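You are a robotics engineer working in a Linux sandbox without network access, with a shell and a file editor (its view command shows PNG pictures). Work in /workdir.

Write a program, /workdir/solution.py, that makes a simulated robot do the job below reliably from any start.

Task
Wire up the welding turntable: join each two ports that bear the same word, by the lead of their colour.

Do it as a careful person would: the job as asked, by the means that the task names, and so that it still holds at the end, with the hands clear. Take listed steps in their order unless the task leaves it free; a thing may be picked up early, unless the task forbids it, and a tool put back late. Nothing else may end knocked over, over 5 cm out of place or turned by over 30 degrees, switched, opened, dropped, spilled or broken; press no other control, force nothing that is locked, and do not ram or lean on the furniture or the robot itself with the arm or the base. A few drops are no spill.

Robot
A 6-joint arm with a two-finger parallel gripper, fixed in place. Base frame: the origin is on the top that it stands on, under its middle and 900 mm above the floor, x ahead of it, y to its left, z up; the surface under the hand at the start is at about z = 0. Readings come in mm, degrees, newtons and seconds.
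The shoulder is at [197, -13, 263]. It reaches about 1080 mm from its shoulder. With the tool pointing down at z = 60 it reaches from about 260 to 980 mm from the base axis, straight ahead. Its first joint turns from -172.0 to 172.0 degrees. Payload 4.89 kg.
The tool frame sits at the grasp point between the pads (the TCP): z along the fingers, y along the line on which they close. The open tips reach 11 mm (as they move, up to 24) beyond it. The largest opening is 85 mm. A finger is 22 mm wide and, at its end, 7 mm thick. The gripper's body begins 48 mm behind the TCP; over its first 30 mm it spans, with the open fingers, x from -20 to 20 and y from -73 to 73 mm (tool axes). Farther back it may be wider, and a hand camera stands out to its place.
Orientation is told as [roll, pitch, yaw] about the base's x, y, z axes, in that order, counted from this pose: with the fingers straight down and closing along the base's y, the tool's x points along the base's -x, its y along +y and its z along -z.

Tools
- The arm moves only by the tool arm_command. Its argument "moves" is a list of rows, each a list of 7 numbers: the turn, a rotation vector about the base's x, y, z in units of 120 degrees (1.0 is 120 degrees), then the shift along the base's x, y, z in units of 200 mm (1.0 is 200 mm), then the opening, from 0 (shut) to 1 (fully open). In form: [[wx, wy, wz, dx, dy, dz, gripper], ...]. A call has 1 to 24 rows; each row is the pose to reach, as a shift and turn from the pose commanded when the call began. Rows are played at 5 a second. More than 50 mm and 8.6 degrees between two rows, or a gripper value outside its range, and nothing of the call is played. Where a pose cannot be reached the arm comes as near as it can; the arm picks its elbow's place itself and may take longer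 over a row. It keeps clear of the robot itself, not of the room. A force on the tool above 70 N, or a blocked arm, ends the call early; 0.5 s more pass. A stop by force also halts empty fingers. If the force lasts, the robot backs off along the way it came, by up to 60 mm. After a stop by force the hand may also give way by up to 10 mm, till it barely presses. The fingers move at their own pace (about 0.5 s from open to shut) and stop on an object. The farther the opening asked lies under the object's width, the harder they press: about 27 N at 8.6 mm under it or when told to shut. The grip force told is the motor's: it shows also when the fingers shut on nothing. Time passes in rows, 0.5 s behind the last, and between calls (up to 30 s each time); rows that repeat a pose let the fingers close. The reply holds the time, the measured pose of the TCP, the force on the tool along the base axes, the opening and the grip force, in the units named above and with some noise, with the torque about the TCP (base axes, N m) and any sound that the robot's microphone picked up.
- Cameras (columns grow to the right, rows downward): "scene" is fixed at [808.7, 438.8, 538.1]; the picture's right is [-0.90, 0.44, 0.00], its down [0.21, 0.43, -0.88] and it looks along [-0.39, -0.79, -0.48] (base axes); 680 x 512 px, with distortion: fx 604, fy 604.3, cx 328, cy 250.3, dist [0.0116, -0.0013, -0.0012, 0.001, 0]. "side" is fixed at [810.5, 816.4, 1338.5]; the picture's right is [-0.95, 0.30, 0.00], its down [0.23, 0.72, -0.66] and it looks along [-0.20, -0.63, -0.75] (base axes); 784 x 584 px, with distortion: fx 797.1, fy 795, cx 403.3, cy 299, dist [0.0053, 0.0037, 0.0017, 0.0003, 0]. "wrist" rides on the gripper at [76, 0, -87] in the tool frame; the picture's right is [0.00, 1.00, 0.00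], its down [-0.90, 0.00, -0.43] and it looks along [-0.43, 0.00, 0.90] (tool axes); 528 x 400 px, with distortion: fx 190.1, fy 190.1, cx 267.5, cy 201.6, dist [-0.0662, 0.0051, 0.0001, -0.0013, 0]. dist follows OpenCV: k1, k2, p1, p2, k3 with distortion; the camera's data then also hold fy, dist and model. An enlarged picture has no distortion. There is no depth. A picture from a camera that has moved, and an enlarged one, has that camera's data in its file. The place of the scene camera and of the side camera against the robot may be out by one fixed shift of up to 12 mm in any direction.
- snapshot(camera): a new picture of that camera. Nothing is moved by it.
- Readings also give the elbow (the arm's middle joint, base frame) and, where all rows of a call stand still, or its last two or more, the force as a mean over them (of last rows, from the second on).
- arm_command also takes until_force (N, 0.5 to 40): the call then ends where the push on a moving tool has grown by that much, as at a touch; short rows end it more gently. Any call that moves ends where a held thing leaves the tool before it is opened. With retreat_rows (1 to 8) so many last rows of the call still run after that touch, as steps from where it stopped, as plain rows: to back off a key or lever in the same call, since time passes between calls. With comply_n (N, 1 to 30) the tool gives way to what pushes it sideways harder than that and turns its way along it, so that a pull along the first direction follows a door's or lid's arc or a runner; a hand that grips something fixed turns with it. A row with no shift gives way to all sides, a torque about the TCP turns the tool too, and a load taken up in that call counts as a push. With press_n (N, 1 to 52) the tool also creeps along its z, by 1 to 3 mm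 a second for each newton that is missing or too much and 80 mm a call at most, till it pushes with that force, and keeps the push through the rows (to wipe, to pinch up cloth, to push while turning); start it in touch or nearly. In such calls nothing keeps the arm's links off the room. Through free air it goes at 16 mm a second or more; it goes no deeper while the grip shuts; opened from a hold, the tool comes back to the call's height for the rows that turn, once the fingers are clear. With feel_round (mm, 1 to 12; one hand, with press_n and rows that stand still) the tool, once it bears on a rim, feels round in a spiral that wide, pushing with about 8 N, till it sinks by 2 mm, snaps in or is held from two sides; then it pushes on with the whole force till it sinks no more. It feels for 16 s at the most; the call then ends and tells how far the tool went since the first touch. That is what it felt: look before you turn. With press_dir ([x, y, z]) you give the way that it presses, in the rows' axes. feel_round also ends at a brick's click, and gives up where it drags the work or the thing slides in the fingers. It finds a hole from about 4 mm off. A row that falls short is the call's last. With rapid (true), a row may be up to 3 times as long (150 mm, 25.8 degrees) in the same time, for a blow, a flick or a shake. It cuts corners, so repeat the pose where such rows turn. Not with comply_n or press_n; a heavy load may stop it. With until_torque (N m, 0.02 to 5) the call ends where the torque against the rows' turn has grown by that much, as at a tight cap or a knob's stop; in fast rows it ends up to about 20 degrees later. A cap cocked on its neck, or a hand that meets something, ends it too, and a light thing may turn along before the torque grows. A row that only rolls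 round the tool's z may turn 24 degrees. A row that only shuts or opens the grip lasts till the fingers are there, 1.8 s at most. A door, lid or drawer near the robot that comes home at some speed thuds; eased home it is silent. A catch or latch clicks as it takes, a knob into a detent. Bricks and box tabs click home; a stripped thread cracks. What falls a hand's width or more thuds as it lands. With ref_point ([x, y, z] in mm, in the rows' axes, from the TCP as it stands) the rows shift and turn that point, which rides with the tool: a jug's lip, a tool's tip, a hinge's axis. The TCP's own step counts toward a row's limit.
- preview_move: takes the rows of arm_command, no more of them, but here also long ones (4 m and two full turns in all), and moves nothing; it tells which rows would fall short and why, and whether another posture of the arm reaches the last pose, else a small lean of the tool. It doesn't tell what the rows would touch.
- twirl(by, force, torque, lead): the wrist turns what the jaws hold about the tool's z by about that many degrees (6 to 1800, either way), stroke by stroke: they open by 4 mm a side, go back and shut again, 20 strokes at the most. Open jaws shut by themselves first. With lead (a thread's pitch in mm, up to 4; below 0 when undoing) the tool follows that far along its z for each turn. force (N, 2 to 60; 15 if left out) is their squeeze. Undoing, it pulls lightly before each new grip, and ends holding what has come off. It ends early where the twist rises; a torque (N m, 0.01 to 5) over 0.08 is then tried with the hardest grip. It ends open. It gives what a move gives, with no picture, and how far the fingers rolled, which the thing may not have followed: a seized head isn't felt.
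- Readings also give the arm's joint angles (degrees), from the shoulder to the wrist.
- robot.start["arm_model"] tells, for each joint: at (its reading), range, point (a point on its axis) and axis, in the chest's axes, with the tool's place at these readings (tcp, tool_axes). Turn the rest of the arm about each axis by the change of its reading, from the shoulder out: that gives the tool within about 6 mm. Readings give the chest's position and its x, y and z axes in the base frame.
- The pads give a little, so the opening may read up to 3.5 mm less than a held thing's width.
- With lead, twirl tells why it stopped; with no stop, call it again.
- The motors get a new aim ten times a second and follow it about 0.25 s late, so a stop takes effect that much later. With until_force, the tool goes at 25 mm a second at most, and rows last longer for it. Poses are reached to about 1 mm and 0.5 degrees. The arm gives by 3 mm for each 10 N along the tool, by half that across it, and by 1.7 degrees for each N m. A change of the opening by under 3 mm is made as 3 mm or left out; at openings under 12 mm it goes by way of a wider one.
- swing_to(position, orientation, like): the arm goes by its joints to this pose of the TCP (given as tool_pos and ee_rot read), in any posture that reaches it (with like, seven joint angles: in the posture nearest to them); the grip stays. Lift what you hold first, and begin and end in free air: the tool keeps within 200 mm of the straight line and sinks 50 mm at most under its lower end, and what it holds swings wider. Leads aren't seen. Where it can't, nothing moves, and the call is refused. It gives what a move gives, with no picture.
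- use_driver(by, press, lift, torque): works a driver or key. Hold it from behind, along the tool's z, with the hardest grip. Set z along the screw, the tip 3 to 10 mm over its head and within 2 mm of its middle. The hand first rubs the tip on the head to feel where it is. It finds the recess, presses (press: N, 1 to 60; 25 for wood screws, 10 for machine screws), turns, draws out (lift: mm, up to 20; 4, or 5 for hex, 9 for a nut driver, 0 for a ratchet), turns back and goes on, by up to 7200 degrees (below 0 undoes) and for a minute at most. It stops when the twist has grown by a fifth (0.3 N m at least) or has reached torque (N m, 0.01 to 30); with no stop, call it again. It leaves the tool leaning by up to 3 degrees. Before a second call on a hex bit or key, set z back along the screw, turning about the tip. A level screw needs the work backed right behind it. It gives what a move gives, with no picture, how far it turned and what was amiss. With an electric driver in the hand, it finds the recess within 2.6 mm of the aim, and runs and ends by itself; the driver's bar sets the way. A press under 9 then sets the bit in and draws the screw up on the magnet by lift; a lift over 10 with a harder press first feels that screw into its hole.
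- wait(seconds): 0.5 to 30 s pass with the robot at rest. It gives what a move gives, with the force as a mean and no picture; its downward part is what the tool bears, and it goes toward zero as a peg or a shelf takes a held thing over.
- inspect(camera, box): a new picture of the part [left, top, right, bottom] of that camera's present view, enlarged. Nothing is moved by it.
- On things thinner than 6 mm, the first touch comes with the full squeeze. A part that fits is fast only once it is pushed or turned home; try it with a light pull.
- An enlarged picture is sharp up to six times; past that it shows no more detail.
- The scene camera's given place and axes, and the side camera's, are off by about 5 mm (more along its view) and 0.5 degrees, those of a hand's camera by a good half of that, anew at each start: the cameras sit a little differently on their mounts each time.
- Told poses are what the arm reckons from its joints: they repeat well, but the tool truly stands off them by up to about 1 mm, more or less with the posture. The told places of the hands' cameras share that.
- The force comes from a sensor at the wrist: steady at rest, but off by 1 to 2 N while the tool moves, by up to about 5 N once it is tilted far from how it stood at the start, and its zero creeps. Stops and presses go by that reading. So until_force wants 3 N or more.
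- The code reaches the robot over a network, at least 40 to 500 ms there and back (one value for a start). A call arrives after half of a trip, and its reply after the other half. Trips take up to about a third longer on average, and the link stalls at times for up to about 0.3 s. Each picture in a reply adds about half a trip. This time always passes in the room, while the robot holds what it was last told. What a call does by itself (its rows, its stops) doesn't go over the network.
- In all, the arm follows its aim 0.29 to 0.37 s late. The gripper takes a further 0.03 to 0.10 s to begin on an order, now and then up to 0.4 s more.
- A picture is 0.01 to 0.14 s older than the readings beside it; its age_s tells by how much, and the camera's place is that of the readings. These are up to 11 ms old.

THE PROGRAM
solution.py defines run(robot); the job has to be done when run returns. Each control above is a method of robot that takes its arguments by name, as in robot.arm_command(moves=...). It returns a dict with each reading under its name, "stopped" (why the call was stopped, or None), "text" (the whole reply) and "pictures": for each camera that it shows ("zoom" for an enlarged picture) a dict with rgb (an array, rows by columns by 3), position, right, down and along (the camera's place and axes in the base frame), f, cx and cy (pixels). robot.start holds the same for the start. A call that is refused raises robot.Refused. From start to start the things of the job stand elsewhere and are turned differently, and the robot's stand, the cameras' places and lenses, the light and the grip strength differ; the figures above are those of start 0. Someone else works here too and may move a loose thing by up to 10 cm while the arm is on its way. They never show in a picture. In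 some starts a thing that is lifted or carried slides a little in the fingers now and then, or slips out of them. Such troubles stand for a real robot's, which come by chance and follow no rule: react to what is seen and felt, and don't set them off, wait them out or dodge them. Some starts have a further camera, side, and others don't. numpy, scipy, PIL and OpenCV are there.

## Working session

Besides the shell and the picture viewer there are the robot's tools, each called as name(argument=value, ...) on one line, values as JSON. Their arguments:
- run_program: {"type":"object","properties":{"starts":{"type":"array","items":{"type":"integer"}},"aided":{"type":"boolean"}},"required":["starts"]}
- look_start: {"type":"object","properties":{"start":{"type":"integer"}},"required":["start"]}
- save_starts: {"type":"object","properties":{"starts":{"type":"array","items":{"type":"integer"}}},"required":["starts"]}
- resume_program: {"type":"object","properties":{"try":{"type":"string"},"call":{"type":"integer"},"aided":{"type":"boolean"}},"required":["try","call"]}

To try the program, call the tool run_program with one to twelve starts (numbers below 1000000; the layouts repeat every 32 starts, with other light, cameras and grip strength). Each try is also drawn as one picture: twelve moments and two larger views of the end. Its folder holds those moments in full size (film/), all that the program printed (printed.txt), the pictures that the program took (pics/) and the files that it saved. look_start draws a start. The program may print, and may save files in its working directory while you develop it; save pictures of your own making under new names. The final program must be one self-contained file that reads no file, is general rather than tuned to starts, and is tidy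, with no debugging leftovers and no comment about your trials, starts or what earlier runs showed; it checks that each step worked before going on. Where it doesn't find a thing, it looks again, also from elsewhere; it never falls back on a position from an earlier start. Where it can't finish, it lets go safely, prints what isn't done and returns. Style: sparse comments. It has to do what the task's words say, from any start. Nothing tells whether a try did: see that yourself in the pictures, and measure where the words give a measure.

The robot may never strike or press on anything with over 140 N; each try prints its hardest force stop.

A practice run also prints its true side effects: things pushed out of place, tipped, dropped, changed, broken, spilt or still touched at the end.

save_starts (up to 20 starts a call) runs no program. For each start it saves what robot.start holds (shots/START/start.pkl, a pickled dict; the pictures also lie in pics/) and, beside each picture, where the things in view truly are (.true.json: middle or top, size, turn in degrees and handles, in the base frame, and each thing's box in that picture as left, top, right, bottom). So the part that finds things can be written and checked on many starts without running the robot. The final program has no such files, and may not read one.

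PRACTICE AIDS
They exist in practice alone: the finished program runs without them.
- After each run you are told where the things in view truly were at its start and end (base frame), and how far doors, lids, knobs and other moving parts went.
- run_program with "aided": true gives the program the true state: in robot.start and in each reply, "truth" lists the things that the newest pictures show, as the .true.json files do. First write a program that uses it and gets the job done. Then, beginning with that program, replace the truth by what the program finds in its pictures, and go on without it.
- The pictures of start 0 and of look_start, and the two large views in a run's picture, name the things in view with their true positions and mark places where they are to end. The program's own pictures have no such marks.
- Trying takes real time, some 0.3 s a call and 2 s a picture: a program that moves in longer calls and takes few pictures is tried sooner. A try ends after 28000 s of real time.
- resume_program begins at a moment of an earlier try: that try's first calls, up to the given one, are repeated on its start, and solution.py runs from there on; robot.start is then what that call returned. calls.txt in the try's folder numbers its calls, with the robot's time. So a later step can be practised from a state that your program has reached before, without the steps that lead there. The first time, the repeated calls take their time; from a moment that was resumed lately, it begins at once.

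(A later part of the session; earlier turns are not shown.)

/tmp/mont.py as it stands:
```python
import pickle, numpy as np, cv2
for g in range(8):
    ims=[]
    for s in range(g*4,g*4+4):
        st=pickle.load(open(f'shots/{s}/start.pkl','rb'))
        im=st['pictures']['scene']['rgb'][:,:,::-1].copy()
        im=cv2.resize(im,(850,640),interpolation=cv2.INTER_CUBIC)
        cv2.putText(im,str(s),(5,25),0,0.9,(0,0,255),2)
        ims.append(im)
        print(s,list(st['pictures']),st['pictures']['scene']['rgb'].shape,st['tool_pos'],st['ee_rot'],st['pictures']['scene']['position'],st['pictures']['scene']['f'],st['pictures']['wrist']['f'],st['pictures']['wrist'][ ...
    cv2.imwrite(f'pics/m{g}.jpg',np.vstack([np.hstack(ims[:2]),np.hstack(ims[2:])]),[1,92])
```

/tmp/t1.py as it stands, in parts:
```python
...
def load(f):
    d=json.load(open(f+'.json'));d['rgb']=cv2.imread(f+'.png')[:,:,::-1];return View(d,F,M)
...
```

```bash
cd /workdir; ls; cat src/a_vision.py; cat base.py; cat base2.py; cat mont.py
```

```text
base.py
base2.py
mont.py
pics
runs
shots
solution.py
src
start0
"""Wires up the welding turntable: each lead joins the two ports of its colour.

Work is done in the bench frame (mm): x out of the port panel, y along it, z up.
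A plug's frame sits on the front face of its body, with x along the pin.
"""
from dataclasses import dataclass
from itertools import product

import cv2
import numpy as np
from numpy.linalg import inv, norm
from scipy.ndimage import map_coordinates
from scipy.optimize import least_squares
from scipy.spatial.transform import Rotation

COLOURS = ("red", "yellow", "green", "blue")
WOOD = np.array([203.0, 182.0, 148.0])
PIN = {"red": 9.5, "yellow": 29.5, "green": 29.5, "blue": 29.5}
FLAT = 7.4
BODY = 30.0
NECK = 33.5
TAIL = 42.5
CORD = 310.0
PORT_HEIGHT = 40.0
RING = 15.25
X, Y, Z = np.eye(3)


# Geometry

def turn(axis, degrees):
    return Rotation.from_euler(axis, degrees, degrees=True).as_matrix()


def pose(position=(0, 0, 0), axes=np.eye(3)):
    matrix = np.eye(4)
    matrix[:3, :3], matrix[:3, 3] = axes, position
    return matrix


def nudge(six):
    return pose(six[:3], Rotation.from_rotvec(six[3:], degrees=True).as_matrix())


def shifted(matrix, offset):
    return pose(offset) @ matrix


def apply(matrix, points):
    return np.asarray(points, float) @ matrix[:3, :3].T + matrix[:3, 3]


def heading(matrix):
    return np.degrees(np.arctan2(matrix[1, 0], matrix[0, 0]))


def wrap(degrees):
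    return (degrees + 180) % 360 - 180


def unit(vectors):
    return vectors / (norm(vectors, axis=-1, keepdims=True) + 1e-9)


def lattice(*axes):
    return np.array(list(product(*axes)), float)


def disc(radius):
    size = 2 * int(round(radius)) + 1
    return cv2.getStructuringElement(cv2.MORPH_ELLIPSE, (size, size))


# Pictures

class View:
    """A picture with its camera's place and lens."""

    def __init__(self, picture, frame=np.eye(4), mount=np.eye(4), wood=None):
        self.rgb = np.asarray(picture["rgb"], np.float32)[..., :3]
        axes = np.array([picture["right"], picture["down"], picture["along"]], float).T
        self.told = pose(picture["position"], Rotation.from_matrix(axes).as_matrix())
        self.focal = np.array([picture["f"], picture.get("fy", picture["f"])], float)
        self.centre = np.array([picture["cx"], picture["cy"]], float)
        self.dist = np.array(picture.get("dist", np.zeros(5)), float)
        self.place(frame, mount)
        self.wood = self.bench_colour() if wood is None else wood

    def bench_colour(self):
        """The colour of the bright, warm part of what lies level with the robot's foot."""
        ground = lattice(range(-750, 751, 12), range(-750, 751, 12), [0])
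        local = apply(inv(self.pose), ground)
        pixels = self.project(ground)
        keep = self.inside(pixels) & (local[:, 2] > 0.6 * norm(local, axis=1))
        rgb = self.sample(np.r_[pixels[keep], [self.centre]][None])[0]
        red, blue = chroma(rgb, WOOD)
        keep = (np.abs(red) < 0.25) & (np.abs(blue) < 0.4) & (rgb[:, 1] > 110) & (rgb[:, 0] < 252)
        if keep.sum() < 20:
            return WOOD
        low, high = np.percentile(blue[keep], (10, 40))
        return np.median(rgb[keep & (blue >= low) & (blue <= high)], 0)

    def place(self, frame, mount):
        self.pose = inv(frame) @ self.told @ mount
        self.eye = self.pose[:3, 3]

    def project(self, points):
        local = (np.asarray(points, float) - self.eye) @ self.pose[:3, :3]
        depth = np.maximum(local[..., 2], 1.0)
        x, y = local[..., 0] / depth, local[..., 1] / depth
        k1, k2, p1, p2, k3 = self.dist
        r2 = np.minimum(x * x + y * y, 9.0)
        gain = 1 + r2 * (k1 + r2 * (k2 + r2 * k3))
        return self.centre + self.focal * np.stack([
            x * gain + 2 * p1 * x * y + p2 * (r2 + 2 * x * x),
            y * gain + p1 * (r2 + 2 * y * y) + 2 * p2 * x * y], -1)

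    def on_plane(self, pixels, axis, level):
        seen = (np.asarray(pixels, float).reshape(-1, 1, 2) - self.centre) / self.focal
        flat = cv2.undistortPointsIter(seen, np.eye(3), self.dist, None, None, (3, 40, 1e-9))
        rays = np.c_[flat[:, 0], np.ones(len(flat))] @ self.pose[:3, :3].T
        return self.eye + rays * ((level - self.eye[axis]) / rays[:, axis])[:, None]

    def inside(self, pixels):
        return ((pixels >= 1) & (pixels <= np.array(self.rgb.shape[1::-1]) - 2)).all(-1)

    def sample(self, pixels):
        return cv2.remap(self.rgb, pixels.astype(np.float32), None, cv2.INTER_LINEAR,
                         borderMode=cv2.BORDER_REPLICATE)


def chroma(rgb, wood):
    """Red and blue against green, both zero on the bench top."""
    level = np.log(rgb * (WOOD / wood) * (wood[1] / WOOD[1]) + 8) - np.log(WOOD + 8)
    return level[..., 0] - level[..., 1], level[..., 2] - level[..., 1]


def tint(rgb, wood, colour):
    """About 1 on the colour, about 0 or less on anything else."""
    red, blue = chroma(rgb, wood)
    if colour == "red":
        return red / 0.75
    if colour == "yellow":
        return (-blue - np.abs(red - 0.07)) / 0.82
    if colour == "green":
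        return np.minimum(-red / 0.62, (-red - blue) / 0.82)
    return np.minimum((blue - red - 0.4) / 0.7, blue / 0.4)


def find_rings(view):
    """Coloured rings with a hole in the middle: colour, inner and outer outline."""
    found = []
    smooth = cv2.GaussianBlur(view.rgb, (0, 0), 0.6)
    for colour, level in product(COLOURS, (0.5, 0.4, 0.62, 0.3, 0.75)):
        mask = (tint(smooth, view.wood, colour) > level).astype(np.uint8)
        outlines, tree = cv2.findContours(mask, cv2.RETR_CCOMP, cv2.CHAIN_APPROX_NONE)
        for index, inner in enumerate(outlines):
            parent = tree[0, index, 3]
            if parent < 0 or len(inner) < 12:
                continue
            outer = outlines[parent]
            hole, ring = cv2.fitEllipse(inner), cv2.fitEllipse(outer)
            area = cv2.contourArea(outer)
            if (norm(np.subtract(hole[0], ring[0])) < 1 + 0.05 * max(ring[1])
                    and 0.2 < cv2.contourArea(inner) / area < 0.75
                    and abs(np.pi / 4 * np.prod(ring[1]) / area - 1) < 0.08
                    and all(norm(f[2].mean(0) - ring[0]) > 5 for f in found)):
                found.append((colour, inner[:, 0].astype(float), outer[:, 0].astype(float)))
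    return found


def circle_centre(points):
    fit = np.linalg.lstsq(np.c_[2 * points, np.ones(len(points))], (points ** 2).sum(1), rcond=None)
    return fit[0][:2]


def panel_frame(view):
    """A first bench frame, in the middle of the row of rings, or None."""
    spots = []
    for _, _, outer in find_rings(view):
        spot = view.on_plane(outer.mean(0), 2, PORT_HEIGHT)[0]
        radius = np.ptp(outer, axis=0).max() / 2 * ((spot - view.eye) @ view.pose[:3, 2])
        if 0.5 < radius / view.focal[0] / RING < 1.6:
            spots.append(spot)
    spots, row = np.array(spots), []
    for a, b in product(spots, spots):
        if 100 < norm(a - b) < 600:
            near = norm(np.cross(spots - a, unit(b - a)), axis=1) < 12
            near &= norm(spots - (a + b) / 2, axis=1) < 450
            if near.sum() > len(row):
                row = spots[near]
    if len(row) < 5:
        return None
    along = np.linalg.svd(row - row.mean(0))[2][0]
    out = np.cross(along, Z)
    out *= np.sign(out @ (view.eye - row[0]))
    middle = (row[(row @ along).argmin()] + row[(row @ along).argmax()]) / 2
    return pose(middle * (1, 1, 0), np.array([out, np.cross(Z, out), Z]).T)


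def fit_ports(views, frame):
    """Fits the ports and the hand camera's mounting to the rings in several views.

    Returns the bench frame, the mounting and, per colour, its ports from left to right.
    """
    rings = [(view, ring) for view in views for ring in find_rings(view)]
    mount, groups = np.eye(4), []
    for _ in range(2):
        for view in views:
            view.place(frame, mount)
        groups = []
        for view, (colour, *outlines) in rings:
            centre = np.mean([circle_centre(view.on_plane(o, 0, 0)[:, 1:]) for o in outlines], 0)
            pixel = view.project([0, *centre])
            spot = view.on_plane(pixel, 2, PORT_HEIGHT)[0]
            if abs(spot[0]) > 60 or abs(spot[1]) > 450:
                continue
            group = next((g for g in groups if g[0] == colour and abs(g[1] - spot[1]) < 35), None)
            if group is None:
                group = (colour, spot[1], [])
                groups.append(group)
            group[2].append((view, pixel))
        groups = sorted((g for g in groups if len(g[2]) >= 2), key=lambda g: g[1])
        if any(sum(g[0] == colour for g in groups) != 2 for colour in COLOURS):
            return None

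        def unpack(x):
            ports = np.c_[np.zeros(len(groups)), x[9:].reshape(-1, 2)]
            return frame @ nudge([x[6], 0, 0, 0, 0, x[7]]), nudge(x[:6]), ports

        def misses(x):
            new_frame, new_mount, ports = unpack(x)
            for view in views:
                view.place(new_frame, new_mount)
            pixels = [view.project(port) - pixel
                      for port, group in zip(ports, groups) for view, pixel in group[2]]
            return np.concatenate([*pixels, x[:3] / 12, x[3:6], 2 * (ports[:, 2] - x[8])])

        guess = np.r_[np.zeros(8), PORT_HEIGHT, np.ravel([(g[1], PORT_HEIGHT) for g in groups])]
        fit = least_squares(misses, guess, loss="soft_l1", f_scale=0.4)
        frame, mount, ports = unpack(fit.x)
    if np.median(np.abs(fit.fun)) > 0.6:
        return None
    return frame, mount, {c: [p for p, g in zip(ports, groups) if g[0] == c] for c in COLOURS}


# The plug's pose from its edges

def plug_edges():
    """Points on the body's edges: place, direction, the two faces' normals, collar flag."""
    def spoke(degrees):
        return np.array([0, np.cos(np.radians(degrees)), np.sin(np.radians(degrees))])

    rows = []

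    def edge(a, b, one, other):
        count = max(2, int(norm(b - a) / 1.3))
        for share in (np.arange(count) + 1) / (count + 1):
            rows.append((a + share * (b - a), unit(b - a), one, other, 0 * X))

    for angle in range(0, 360, 45):
        side, beside = spoke(angle), spoke(angle + 45)
        cone, next_cone = (unit((NECK - BODY) * s - 2.8 * X) for s in (side, beside))
        front, rim, neck = ([r * spoke(angle + k) - back * X for k in (-22.5, 22.5)]
                            for back, r in ((0, 8.0), (BODY, 8.0), (NECK, 5.0)))
        edge(*front, side, X)
        edge(*rim, side, cone)
        edge(*neck, cone, -X)
        edge(front[1], rim[1], side, beside)
        edge(rim[1], neck[1], cone, next_cone)
    for angle in range(0, 360, 15):
        rows.append((4.1 * spoke(angle) - NECK * X, spoke(angle + 90), spoke(angle), -X, X))
    points, along, one, other, collar = np.array(rows).transpose(1, 0, 2)
    return points, along, one, other, collar[:, 0] > 0


PLUG_EDGES = plug_edges()


def edge_matches(view, colour, plug, reach, tool=None):
    """Looks across the visible edges of the model for those of the picture."""
    points, along, one, other, collar = PLUG_EDGES
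    sight = unit(apply(inv(plug), view.eye) - points)
    facing = np.stack([(sight * one).sum(1), (sight * other).sum(1)])
    outline = (facing.max(0) > 0.1) & (facing.min(0) <= 0) & ~collar
    outline |= collar & (facing[0] > 0.3) & (facing[1] > 0.2)
    crease = (facing.min(0) > 0.06) & ~collar & (reach < 2)
    path = points[:, None] + np.arange(2, 30)[:, None] * sight[:, None]
    ahead, aside = path[..., 0], norm(path[..., 1:], axis=-1)
    hidden = ((ahead < -NECK) & (aside < 4.6) & ~collar[:, None]).any(1)
    hidden |= ((ahead > 0) & (ahead < PIN[colour]) & (aside < 3.8)).any(1)
    if tool is not None:
        local = apply(inv(tool) @ plug, points)
        hidden |= (np.abs(local[:, 1]) > 6.6) & (np.abs(local[:, 0]) < 12.5) & (local[:, 2] < 27)
    keep = (outline | crease) & ~hidden
    points, along, outline, collar = points[keep], along[keep], outline[keep], collar[keep]

    pixels = view.project(apply(plug, points))
    normals = unit(view.project(apply(plug, points + along)) - pixels)[:, ::-1] * (1, -1)
    outward = np.where(collar[:, None], view.project(apply(plug, -NECK * X)) - pixels,
                       pixels - view.project(apply(plug, -BODY / 2 * X)))
    normals *= np.where((normals * outward).sum(1) < 0, -1, 1)[:, None]
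    scale = view.focal[0] / (apply(plug, -BODY / 2 * X) - view.eye).dot(view.pose[:3, 2])
    span, band = max(3, int(reach * scale)), max(3, int(0.6 * scale))
    steps = np.arange(-span - band - 1, span + band + 2)
    smooth = sum(view.sample(pixels[:, None] + steps[:, None] * normals[:, None]
                             + k * (normals[:, None, ::-1] * (1, -1))) for k in (-2, -1, 0, 1, 2)) / 5
    own = np.clip(tint(smooth, view.wood, colour), 0, 0.8) / 0.8
    middle = np.arange(band + 1, len(steps) - band - 1)
    before = np.mean([own[:, middle - k] for k in range(2, band + 2)], 0)
    after = np.mean([own[:, middle + k] for k in range(2, band + 2)], 0)
    slope = norm(smooth[:, middle + 1] - smooth[:, middle - 1], axis=-1)
    gate = np.where(outline[:, None], np.clip(before - after, 0, 1) ** 2, np.minimum(before, after))
    strength = np.sqrt(slope) * gate * (1 - 0.3 * (steps[middle] / span) ** 2)
    best = np.clip(strength.argmax(1), 1, len(middle) - 2)
    rows = np.arange(len(best))
    low, peak, high = (slope[rows, best + k] for k in (-1, 0, 1))
    fine = np.clip((high - low) / (2 * np.maximum(2 * peak - low - high, 1e-3)), -1, 1)
    weights = np.clip(strength[rows, best] / 2.5 - np.where(outline, 0.15, 0.8), 0, 1)
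    targets = pixels + (steps[middle][best] + fine)[:, None] * normals
    return points, normals / scale, targets, weights * view.inside(pixels), outline


def fit_plug(views, colour, guess, slack, tool=None, reaches=(4, 2.5, 1.5, 0.8, 0.5)):
    """Returns the plug's pose and the least share of its outline that a view bears out.

    slack holds the expected errors of the guess along and about its own axes.
    """
    change = np.zeros(6)
    for reach in reaches:
        matches = [edge_matches(view, colour, guess @ nudge(change), reach, tool) for view in views]

        def gaps(x):
            plug = guess @ nudge(x)
            return [((view.project(apply(plug, m[0])) - m[2]) * m[1]).sum(1)
                    for view, m in zip(views, matches)]

        weights = np.concatenate([m[3] for m in matches])
        for _ in range(4):
            now = np.concatenate(gaps(change))
            slopes = np.array([(np.concatenate(gaps(change + step)) - now) / 0.01
                               for step in 0.01 * np.eye(6)]).T
            trust = weights / (1 + (now / (0.25 * reach)) ** 2) / (0.3 + 0.2 * reach) ** 2
            prior = 1 / np.square(slack)
            change -= np.linalg.solve(slopes.T @ (trust[:, None] * slopes) + np.diag(prior),
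                                      slopes.T @ (trust * now) + prior * change)
    shares = [((np.abs(gap) < 0.45) & (m[3] > 0.2))[m[4]].sum() / max(m[4].sum(), 1)
              for gap, m in zip(gaps(change), matches)]
    return guess @ nudge(change), min(shares)

import numpy as np, cv2, pickle
from scipy.spatial.transform import Rotation as Rot
R0=np.diag([-1.,1,-1])
def proj(c,P):
    d=np.asarray(P,float)-c['position']
    x=d@c['right'];y=d@c['down'];z=d@c['along']
    x=x/z;y=y/z
    k1,k2,p1,p2,k3=c.get('dist',np.zeros(5))
    r2=x*x+y*y;g=1+k1*r2+k2*r2*r2
    xd=x*g+2*p1*x*y+p2*(r2+2*x*x);yd=y*g+p1*(r2+2*y*y)+2*p2*x*y
    return np.stack([c['f']*xd+c['cx'],c.get('fy',c['f'])*yd+c['cy']],-1)
def rot(r): return Rot.from_euler('xyz',r['ee_rot'],degrees=True).as_matrix()@R0
def down(cam_az,tilt=0):
    return Rot.from_euler('z',cam_az-180,degrees=True).as_matrix()@R0@Rot.from_euler('y',-tilt,degrees=True).as_matrix()
class Arm:
    def __init__(s,robot):
        s.r=robot;s.last=robot.start;s.g=robot.start['gripper_width']/85.2;s.g=min(1,s.g);s.log=[]
    def move(s,p,R=None,g=None,step=40,hold=1,**kw):
        p0=np.array(s.last['tool_pos']);Ra=rot(s.last)
        if g is not None:s.g=g
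        w=Rot.from_matrix(R@Ra.T).as_rotvec(degrees=True) if R is not None else np.zeros(3)
        d=np.array(p)-p0
        n=int(max(1,np.ceil(np.linalg.norm(d)/step),np.ceil(np.linalg.norm(w)/8)))
        rows=[[*(w*k/n/120),*(d*k/n/200),s.g] for k in range(1,n+1)]
        rows+=[rows[-1]]*hold
        s.last=s.r.arm_command(moves=rows[:24],**kw)
        if n>24 and not s.last['stopped']: return s.move(p,R,g,step,hold,**kw)
        print('move',np.round(p,1),'->',s.last['tool_pos'],s.last['ee_rot'],s.last['ft_force'],s.last['gripper_width'],s.last['stopped'],list(s.last['pictures']))
        return s.last
    def snap(s,cam):
        r=s.r.snapshot(camera=cam);s.log.append((cam,None,r,s.last['tool_pos'],s.last['ee_rot']));return r['pictures'][cam]
    def zoom(s,cam,box):
        r=s.r.inspect(camera=cam,box=[int(b) for b in box]);s.log.append((cam,box,r,s.last['tool_pos'],s.last['ee_rot']));return r['pictures']['zoom']
def ray(c,q):
    q=np.asarray(q,float).reshape(-1,2)
    K=np.array([[c['f'],0,c['cx']],[0,c.get('fy',c['f']),c['cy']],[0,0,1]])
    n=cv2.undistortPointsIter(q[:,None],K,np.array(c.get('dist',np.zeros(5))),None,None,(3,50,1e-9))[:,0]
    d=n[:,:1]*c['right']+n[:,1:]*c['down']+c['along']
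    return d/np.linalg.norm(d,axis=1)[:,None]
def onz(c,q,z):
    d=ray(c,q);return c['position']+d*((z-c['position'][2])/d[:,2])[:,None]
def unit(az): return np.array([np.cos(np.radians(az)),np.sin(np.radians(az)),0])
Z=np.array([0,0,1.])
class Arm2(Arm):
    def __init__(s,robot):
        super().__init__(robot);s.p=np.array(s.last['tool_pos']);s.R=rot(s.last)
    def move(s,p,R=None,g=None,step=40,hold=1,quiet=False,**kw):
        if g is not None:s.g=g
        if R is None:R=s.R
        w=Rot.from_matrix(R@s.R.T).as_rotvec(degrees=True)
        d=np.array(p)-s.p
        n=int(max(1,np.ceil(np.linalg.norm(d)/step),np.ceil(np.linalg.norm(w)/8)))
        rows=[[*(w*k/n/120),*(d*k/n/200),s.g] for k in range(1,n+1)]
        rows+=[rows[-1]]*hold
        rows=rows[:24]
        s.last=s.r.arm_command(moves=rows,**kw)
        s.p=s.p+np.array(rows[-1][3:6])*200;s.R=Rot.from_rotvec(np.array(rows[-1][:3])*120,degrees=True).as_matrix()@s.R
        if s.last['stopped']: s.p=np.array(s.last['tool_pos']);s.R=rot(s.last)
        if n>24 and not s.last['stopped']: return s.move(p,R,g,step,hold,quiet,**kw)
        if not quiet: s.show(p)
        return s.last
    def show(s,p):
        B=np.array([unit(45),unit(135),Z]);l=s.last
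        extra=[x for x in l['text'].split('\n') if x.split(':')[0] not in ('time_s','tool_pos','ee_rot','ft_force','torque','gripper_width','gripper_force','joint angles','elbow','chest position','chest axes',"joints allow a turn about the tool's z of")]
        print((B@p).round(1),'err',(B@(np.array(l['tool_pos'])-p)).round(1),'F',(B@l['ft_force']).round(1),l['gripper_width'],l['gripper_force'],l['stopped'],extra or '')
    def wait(s,t=.5):
        s.last=s.r.wait(seconds=t);s.show(s.p)
import sys,cv2,numpy as np
def mont(files,out,cols=3,w=560,h=424):
    ims=[]
    for f in files:
        im=cv2.imread(f) if isinstance(f,str) else f
        s=min(w/im.shape[1],h/im.shape[0])
        im=cv2.resize(im,None,fx=s,fy=s,interpolation=cv2.INTER_AREA if s<1 else cv2.INTER_CUBIC)
        c=np.zeros((h,w,3),np.uint8);c[:min(h,im.shape[0]),:min(w,im.shape[1])]=im[:h,:w]
        if isinstance(f,str): cv2.putText(c,f.split('/')[-1][:-4],(4,14),0,0.5,(255,0,255),1)
        ims.append(c)
    while len(ims)%cols: ims.append(np.zeros((h,w,3),np.uint8))
    cv2.imwrite(out,np.vstack([np.hstack(ims[i:i+cols]) for i in range(0,len(ims),cols)]),[1,93])
if __name__=='__main__':
    mont(sys.argv[3:],'pics/m.jpg',int(sys.argv[1]),int(sys.argv[2]),int(int(sys.argv[2])*0.757))
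```

```bash
cd /workdir; cat solution.py | tail -120; cat /tmp/t1.py; cat /tmp/t2.py; ls runs; ls shots/0 shots/0/pics
```

```text
import numpy as np, cv2, pickle
from scipy.spatial.transform import Rotation as Rot
R0=np.diag([-1.,1,-1])
def proj(c,P):
    d=np.asarray(P,float)-c['position']
    x=d@c['right'];y=d@c['down'];z=d@c['along']
    x=x/z;y=y/z
    k1,k2,p1,p2,k3=c.get('dist',np.zeros(5))
    r2=x*x+y*y;g=1+k1*r2+k2*r2*r2
    xd=x*g+2*p1*x*y+p2*(r2+2*x*x);yd=y*g+p1*(r2+2*y*y)+2*p2*x*y
    return np.stack([c['f']*xd+c['cx'],c.get('fy',c['f'])*yd+c['cy']],-1)
def rot(r): return Rot.from_euler('xyz',r['ee_rot'],degrees=True).as_matrix()@R0
def down(cam_az,tilt=0):
    return Rot.from_euler('z',cam_az-180,degrees=True).as_matrix()@R0@Rot.from_euler('y',-tilt,degrees=True).as_matrix()
class Arm:
    def __init__(s,robot):
        s.r=robot;s.last=robot.start;s.g=robot.start['gripper_width']/85.2;s.g=min(1,s.g);s.log=[]
    def move(s,p,R=None,g=None,step=40,hold=1,**kw):
        p0=np.array(s.last['tool_pos']);Ra=rot(s.last)
        if g is not None:s.g=g
        w=Rot.from_matrix(R@Ra.T).as_rotvec(degrees=True) if R is not None else np.zeros(3)
        d=np.array(p)-p0
        n=int(max(1,np.ceil(np.linalg.norm(d)/step),np.ceil(np.linalg.norm(w)/8)))
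        rows=[[*(w*k/n/120),*(d*k/n/200),s.g] for k in range(1,n+1)]
        rows+=[rows[-1]]*hold
        s.last=s.r.arm_command(moves=rows[:24],**kw)
        if n>24 and not s.last['stopped']: return s.move(p,R,g,step,hold,**kw)
        print('move',np.round(p,1),'->',s.last['tool_pos'],s.last['ee_rot'],s.last['ft_force'],s.last['gripper_width'],s.last['stopped'],list(s.last['pictures']))
        return s.last
    def snap(s,cam):
        r=s.r.snapshot(camera=cam);s.log.append((cam,None,r,s.last['tool_pos'],s.last['ee_rot']));return r['pictures'][cam]
    def zoom(s,cam,box):
        r=s.r.inspect(camera=cam,box=[int(b) for b in box]);s.log.append((cam,box,r,s.last['tool_pos'],s.last['ee_rot']));return r['pictures']['zoom']
def ray(c,q):
    q=np.asarray(q,float).reshape(-1,2)
    K=np.array([[c['f'],0,c['cx']],[0,c.get('fy',c['f']),c['cy']],[0,0,1]])
    n=cv2.undistortPointsIter(q[:,None],K,np.array(c.get('dist',np.zeros(5))),None,None,(3,50,1e-9))[:,0]
    d=n[:,:1]*c['right']+n[:,1:]*c['down']+c['along']
    return d/np.linalg.norm(d,axis=1)[:,None]
def onz(c,q,z):
    d=ray(c,q);return c['position']+d*((z-c['position'][2])/d[:,2])[:,None]
def unit(az): return np.array([np.cos(np.radians(az)),np.sin(np.radians(az)),0])
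Z=np.array([0,0,1.])
class Arm2(Arm):
    def __init__(s,robot):
        super().__init__(robot);s.p=np.array(s.last['tool_pos']);s.R=rot(s.last)
    def move(s,p,R=None,g=None,step=40,hold=1,quiet=False,**kw):
        if g is not None:s.g=g
        if R is None:R=s.R
        w=Rot.from_matrix(R@s.R.T).as_rotvec(degrees=True)
        d=np.array(p)-s.p
        n=int(max(1,np.ceil(np.linalg.norm(d)/step),np.ceil(np.linalg.norm(w)/8)))
        rows=[[*(w*k/n/120),*(d*k/n/200),s.g] for k in range(1,n+1)]
        rows+=[rows[-1]]*hold
        rows=rows[:24]
        s.last=s.r.arm_command(moves=rows,**kw)
        s.p=s.p+np.array(rows[-1][3:6])*200;s.R=Rot.from_rotvec(np.array(rows[-1][:3])*120,degrees=True).as_matrix()@s.R
        if s.last['stopped']: s.p=np.array(s.last['tool_pos']);s.R=rot(s.last)
        if n>24 and not s.last['stopped']: return s.move(p,R,g,step,hold,quiet,**kw)
        if not quiet: s.show(p)
        return s.last
    def show(s,p):
        B=np.array([unit(45),unit(135),Z]);l=s.last
        extra=[x for x in l['text'].split('\n') if x.split(':')[0] not in ('time_s','tool_pos','ee_rot','ft_force','torque','gripper_width','gripper_force','joint angles','elbow','chest position','chest axes',"joints allow a turn about the tool's z of")]
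        print((B@p).round(1),'err',(B@(np.array(l['tool_pos'])-p)).round(1),'F',(B@l['ft_force']).round(1),l['gripper_width'],l['gripper_force'],l['stopped'],extra or '')
    def wait(s,t=.5):
        s.last=s.r.wait(seconds=t);s.show(s.p)
def run(robot):
    a=Arm2(robot)
    n=unit(45);u=unit(135)
    def W(uu,v,z): return np.array([617.9,-438.,0])+u*uu+n*(v+.4)+Z*z
    def hand(front,az,s=-14,TH=20,side=180):
        th=np.radians(TH);R=down(az+side,TH)
        tipc=front+unit(az)*s+Z*(1.2+11*abs(np.sin(th))-7.4)
        return tipc-R[:,2]*24,R
    def via(az):
        cur=np.degrees(np.arctan2(a.R[1,0],a.R[0,0]));cur=(cur+30)%360-30;az=(az+30)%360-30
        if abs(az-cur)>120: a.move(a.p,down((az+cur)/2),quiet=True)
    def plug(col,right):
        a.move([a.p[0],a.p[1],200],quiet=True)
        via(45);a.move(W(230,140,250),down(45),g=.35,quiet=True)
        a.snap('wrist');T=a.log[-1][2]['truth'];T=T['things'] if isinstance(T,dict) else T
        P=[t for t in T if t['name']==col+' plug'];L=[t for t in T if t['name']==col+' lead'][0]
        P=[t for t in P if t['centre'][2]<25];P.sort(key=lambda t:t['centre']@u);t=P[-1 if right else 0]
        c=np.array(t['centre']);e=min(L['corners'],key=lambda q:np.linalg.norm(q-c))
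        az=t['yaw']+90
        if unit(az)@(c-e)<0: az+=180
        f=c+unit(az)*(16.5 if col=='red' else 6.5);f[2]=7.4
        print(col,'u,v',round((f-W(0,0,0))@u),round((f-W(0,0,0))@n),'az rel u',(az-135+180)%360-180,t['tilt'])
        return f,az
    def grasp(f,az,**k):
        p,R=hand(f,az,**k);via(az+k.get('side',180))
        a.move(p+Z*100,R,quiet=True);a.move(p,R,step=20,quiet=True);a.move(p,R,g=0,hold=3);a.move(p+Z*55,step=20,quiet=True)
    def stage(col,uu,v,rel):
        f,az=plug(col,True);grasp(f,az,TH=0,side=0)
        p,R=hand(W(uu,v,8),135+rel,TH=0,side=0)
        a.move(p+Z*55,R,step=20);a.move(p,R,step=15);a.move(p,g=.35,hold=2,quiet=True)
    def insert(col,right,uu,off=(0,0)):
        f,az=plug(col,right);grasp(f,az)
        L=9.5 if col=='red' else 29.5
        p,R=hand(W(uu,45,70),225);via(45);a.move(p,R,step=20)
        p,R=hand(W(uu+off[0],L+5,39.9+off[1]),225);a.move(p,R,step=15)
        a.zoom('wrist',[223,205,311,271])
        for d in (L-4,4,-2,-4,-6,-8):
            p,R=hand(W(uu+off[0],d,39.9+off[1]),225);r=a.move(p,R,step=2,hold=2)
            if np.linalg.norm(r['ft_force'])>20: break
        a.move(a.p+n*6,step=2)
        a.move(a.p,g=.3,hold=2,quiet=True)
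        a.move(a.p+Z*60,step=15,quiet=True)
    a.move([400,-250,280],down(130),quiet=True)
    stage('red',170,100,60)
    insert('red',True,160.6,(1.6,0))
    insert('red',False,0,(0,0))
    insert('blue',False,304.5,(0,2))
    stage('blue',420,120,70)
    insert('blue',True,386.5,(-2.6,0))
    plug('green',False);a.snap('scene')
import sys,json,time,pickle;sys.path.insert(0,'.')
exec(open('src/a_vision.py').read())
from mont import mont
for s in range(32):
    st=pickle.load(open(f'shots/{s}/start.pkl','rb'))
    o=[]
    for cam in('scene','side'):
        F=panel_frame(View(st['pictures'][cam]));o.append(None if F is None else (F[:2,3].round().tolist(),round(heading(F),1)))
    if s<4 or None in o or norm(np.subtract(o[0][0],o[1][0]))>25:print(s,o)
L=pickle.load(open('runs/004_start0/log.pkl','rb'))
views=[View(r['pictures']['wrist']) for cam,box,r,p,e in L[4:] if box is None]
st=pickle.load(open(f'shots/0/start.pkl','rb'))
t=time.time();F,M,P=fit_ports(views,panel_frame(View(st['pictures']['scene'])));print(time.time()-t)
print(F.round(3),M.round(4),P)
def load(f):
    d=json.load(open(f+'.json'));d['rgb']=cv2.imread(f+'.png')[:,:,::-1];return View(d,F,M)
def overlay(v,col,plug,tool=None):
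    im=v.rgb[:,:,::-1].astype(np.uint8).copy();im=cv2.resize(im,None,fx=2,fy=2)
    p,n,t,w,o=edge_matches(v,col,plug,.5,tool)
    for q,ww,oo in zip(v.project(apply(plug,p)),w,o): cv2.circle(im,tuple(((q*2+.5)*8).round().astype(int).tolist()),12,(255,255,255) if ww>.2 else (255,0,255),-1,cv2.LINE_AA,3)
    c=(v.project(apply(plug,-18*X))*2).astype(int);c=np.clip(c,[220,280],[im.shape[1]-220,im.shape[0]-280]);return im[c[1]-280:c[1]+280,c[0]-220:c[0]+220]
def show(T): return T[:3,3].round(2),Rotation.from_matrix(T[:3,:3]).as_euler('xyz',degrees=True).round(1)
NOM=pose([76,0,-86.6],np.array([[0,1,0],[-.9033,0,-.429],[-.429,0,.9033]]).T)
ims=[]
for f,col in [('runs/005_start0/pics/015_zoom','blue'),('runs/005_start0/pics/017_zoom','blue'),('runs/005_start0/pics/020_zoom','blue'),('runs/005_start0/pics/026_zoom','blue'),('runs/005_start0/pics/050_zoom','blue'),('runs/006_start0/pics/029_zoom','red'),('runs/006_start0/pics/053_zoom','red'),('runs/006_start0/pics/110_zoom','blue')]:
    v=load(f);tool=inv(F)@v.told@inv(NOM)
    R=turn('y',20)@np.diag([-1,1,-1.]);R=turn('y',-20)@np.diag([-1,1,-1.])
    G=pose([-14,0,.8+3.76-7.4]-R[:,2]*24,R)
    g=tool@inv(G);t=time.time()
    T,q=fit_plug([v],col,g,[4,1,3,3,6,2],tool if '015' not in f else None)
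    print(f[-8:],show(inv(g)@T),show(T),round(q,2),round(time.time()-t,2))
    ims.append(overlay(v,col,T,tool))
mont(ims,'pics/m.jpg',4,440,560)
import sys,json,time,pickle;sys.path.insert(0,'.')
exec(open('src/a_vision.py').read())
for s in range(32):
    st=pickle.load(open(f'shots/{s}/start.pkl','rb'))
    print(s,[(View(st['pictures'][c]).wood.astype(int).tolist(),len(find_rings(View(st['pictures'][c])))) for c in ('scene','side','wrist')])
L=pickle.load(open('runs/004_start0/log.pkl','rb'))
views=[View(r['pictures']['wrist']) for cam,box,r,p,e in L[4:] if box is None]
for v in views: print(v.wood,[r[0] for r in find_rings(v)])
003_start0
004_start0
005_start0
006_start0
shots/0:
pics
start.pkl

shots/0/pics:
000_scene.json
000_scene.png
000_scene.true.json
000_side.json
000_side.png
000_side.true.json
000_wrist.json
000_wrist.png
000_wrist.true.json
```

View /workdir/start0/pics/000_scene.png

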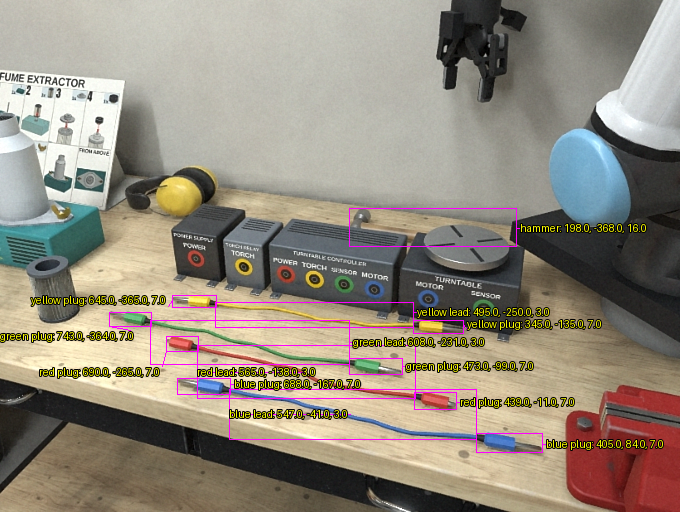

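View /workdir/pics/m.jpg

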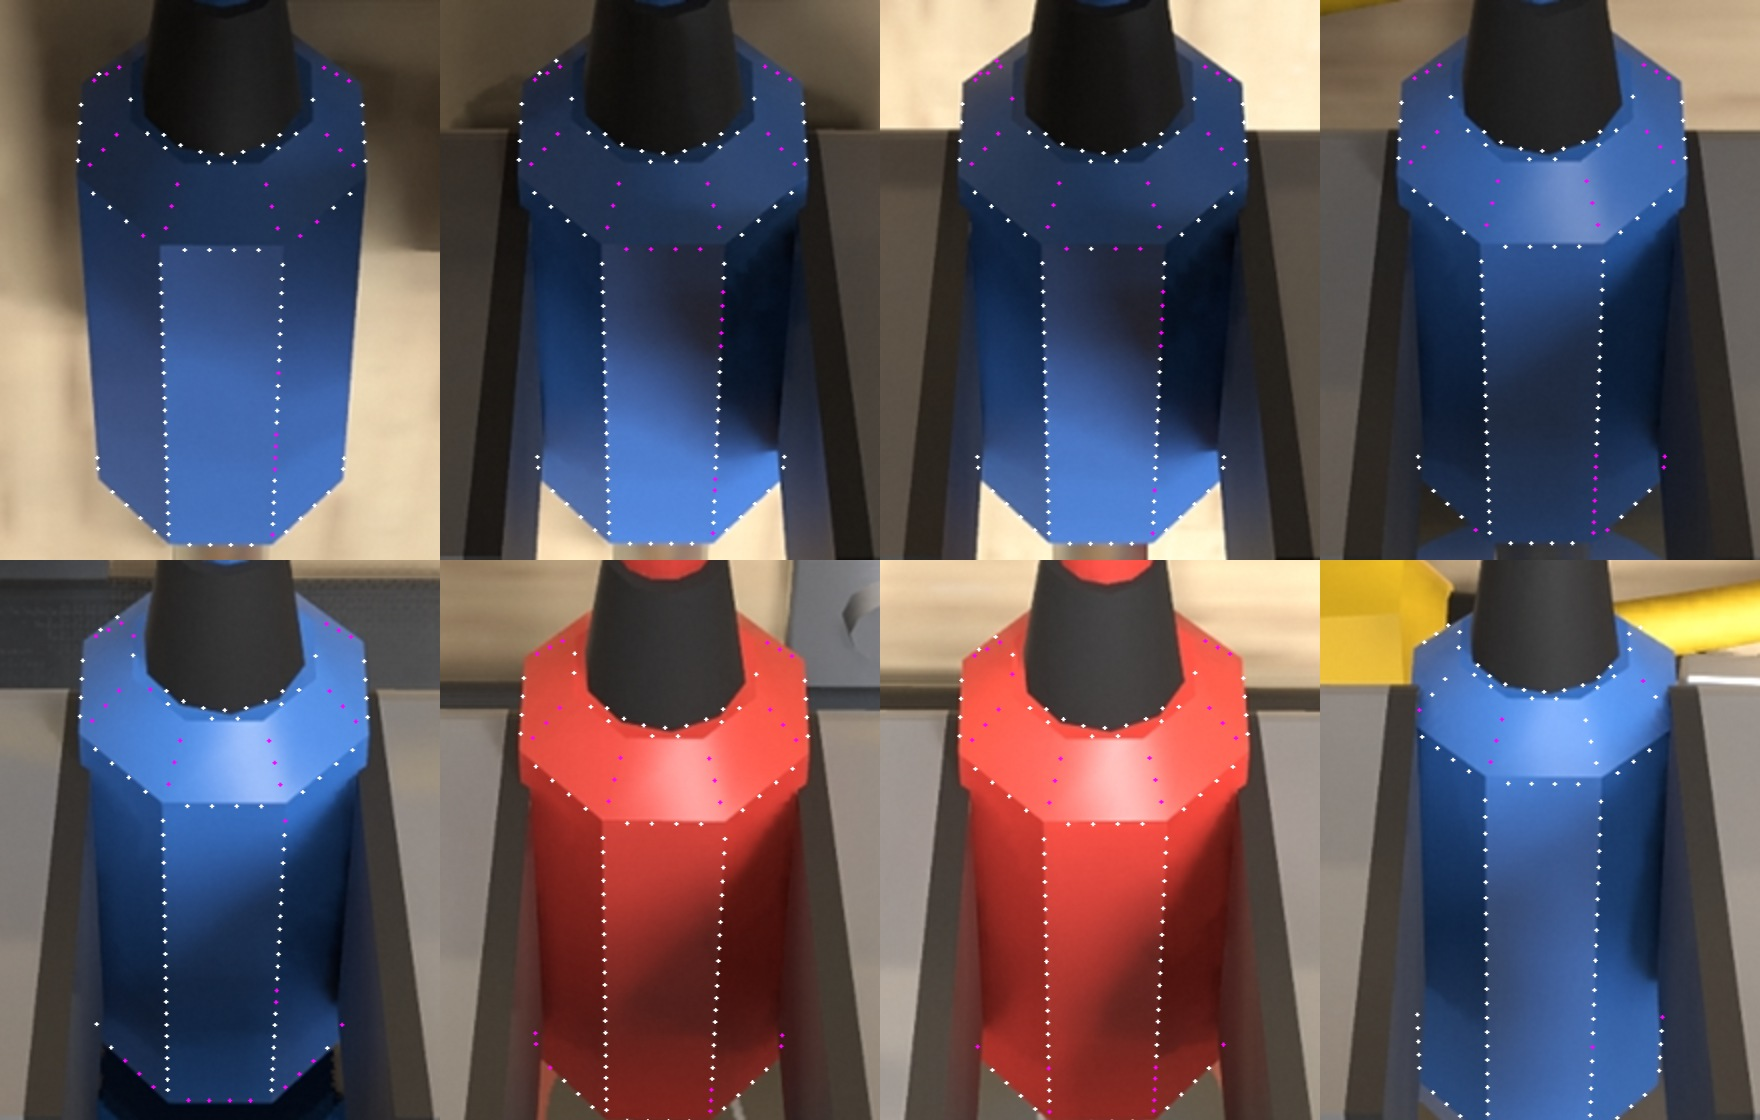

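```bash
cd /workdir; ls pics; python3 - <<'E'
import json,pickle,numpy as np
t=json.load(open('shots/0/pics/000_side.true.json'))
print(json.dumps(t)[:3000])
st=pickle.load(open('shots/0/start.pkl','rb'))
print(st.keys()); print(st['arm_model']); print(st['text'])
E
```

```text
m.jpg
m0.jpg
m1.jpg
m2.jpg
m3.jpg
m4.jpg
m5.jpg
m6.jpg
m7.jpg
t0.jpg
t1.jpg
{"time_s": 0.0, "things": [{"name": "red lead", "centre": [565.0, -138.0, 3.0], "corners": [[674.0, -248.0, 7.0], [456.0, -27.0, 7.0], [456.0, -27.0, 7.0], [674.0, -248.0, 7.0]], "top_z": 7.0, "box": [313, 336, 444, 393]}, {"name": "red plug", "centre": [690.0, -265.0, 7.0], "size": [16.0, 16.0, 52.0], "yaw": -135.0, "tilt": 90, "foot_top_z": [-3.0, 18.0], "box": [293, 326, 315, 338]}, {"name": "red plug", "centre": [439.0, -11.0, 7.0], "size": [16.0, 16.0, 52.0], "yaw": -135.0, "tilt": 90, "foot_top_z": [-3.0, 18.0], "box": [443, 391, 468, 403]}, {"name": "yellow lead", "centre": [495.0, -250.0, 3.0], "corners": [[618.0, -344.0, 7.0], [618.0, -344.0, 7.0], [372.0, -156.0, 7.0], [372.0, -156.0, 7.0]], "top_z": 7.0, "box": [328, 297, 461, 335]}, {"name": "yellow plug", "centre": [645.0, -365.0, 7.0], "size": [16.0, 16.0, 72.0], "yaw": -127.0, "tilt": 90, "foot_top_z": [-3.0, 18.0], "box": [298, 289, 328, 301]}, {"name": "yellow plug", "centre": [345.0, -135.0, 7.0], "size": [16.0, 16.0, 72.0], "yaw": -127.0, "tilt": 90, "foot_top_z": [-3.0, 18.0], "box": [460, 332, 494, 345]}, {"name": "blue lead", "centre": [547.0, -41.0, 3.0], "corners": [[662.0, -144.0, 7.0], [662.0, -144.0, 7.0], [431.0, 62.0, 7.0], [431.0, 62.0, 7.0]], "top_z": 7.0, "box": [330, 372, 472, 426]}, {"name": "blue plug", "centre": [688.0, -167.0, 7.0], "size": [16.0, 16.0, 72.0], "yaw": -132.0, "tilt": 90, "foot_top_z": [-3.0, 18.0], "box": [300, 361, 331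, 375]}, {"name": "blue plug", "centre": [405.0, 84.0, 7.0], "size": [16.0, 16.0, 72.0], "yaw": -132.0, "tilt": 90, "foot_top_z": [-3.0, 18.0], "box": [471, 423, 507, 439]}, {"name": "green lead", "centre": [608.0, -231.0, 3.0], "corners": [[719.0, -340.0, 7.0], [719.0, -340.0, 7.0], [498.0, -122.0, 7.0], [498.0, -122.0, 7.0]], "top_z": 7.0, "box": [283, 310, 409, 362]}, {"name": "green plug", "centre": [743.0, -364.0, 7.0], "size": [16.0, 16.0, 72.0], "yaw": -134.0, "tilt": 90, "foot_top_z": [-3.0, 18.0], "box": [256, 298, 284, 312]}, {"name": "green plug", "centre": [473.0, -99.0, 7.0], "size": [16.0, 16.0, 72.0], "yaw": -134.0, "tilt": 90, "foot_top_z": [-3.0, 18.0], "box": [409, 359, 441, 374]}, {"name": "hammer", "centre": [198.0, -368.0, 16.0], "size": [310.0, 106.0, 31.0], "yaw": -45.0, "tilt": 0, "foot_top_z": [0.0, 31.0], "handles": [[149.0, -318.0, 13.0]], "box": [433, 211, 548, 271]}]}
dict_keys(['stopped', 'text', 'time_s', 'tool_pos', 'ee_rot', 'ft_force', 'torque', 'gripper_width', 'gripper_force', 'joint angles', 'elbow', 'chest position', 'chest axes', 'pictures', 'arm_model'])
{'at': [-95.43, -17.0, 0.0, 127.97, 110.98, 90.01, -95.41], 'range': [[-170.0, 170.0], [-95.0, 112.0], [0.0, 0.0], [2.0, 164.0], [-66.0, 273.0], [-170.0, 170.0], [-175.0, 175.0]], 'point': [[60.0, 0.0, 0.0], [197.4, -13.1, 0.0], [197.4, -13.1, 0.0], [78.7, 123.1, 406.5], [44.1, -241.4, 266.2], [170.5, -253.4, 266.2], [161.0, -352.9, 166.2]], 'axis': [[0.0, 0.0, 1.0], [0.9955, -0.0946, 0.0], [0.0, 0.0, 0.0], [0.9955, -0.0946, 0.0], [-0.9955, 0.0946, 0.0], [0.0946, 0.9955, -0.0003], [-0.0003, -0.0003, -1.0]], 'slides': [False, False, False, False, False, False, False], 'tcp': [161.0, -353.0, 24.2], 'tool_axes': [[-1.0, 0.0003, 0.0003], [0.0003, 1.0, -0.0003], [-0.0003, -0.0003, -1.0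]]}
time_s: 0.0
tool_pos: [161.2, -353.0, 287.3]
ee_rot: [0.0, 0.0, 0.0]
ft_force: [0.0, 0.0, 0.0]
torque: [0.0, 0.0, 0.0]
gripper_width: 85.2
gripper_force: 0.0
joint angles: [-95.4, -17.0, 0.0, 128.0, 111.0, 90.0, -95.4]
elbow: [79.0, 123.0, 668.7]
chest position: [0.1, 0.0, 262.9]
chest axes: [[1.0, 0.0002, 0.0], [-0.0002, 1.0, 0.0], [0.0, 0.0, 1.0]]
```

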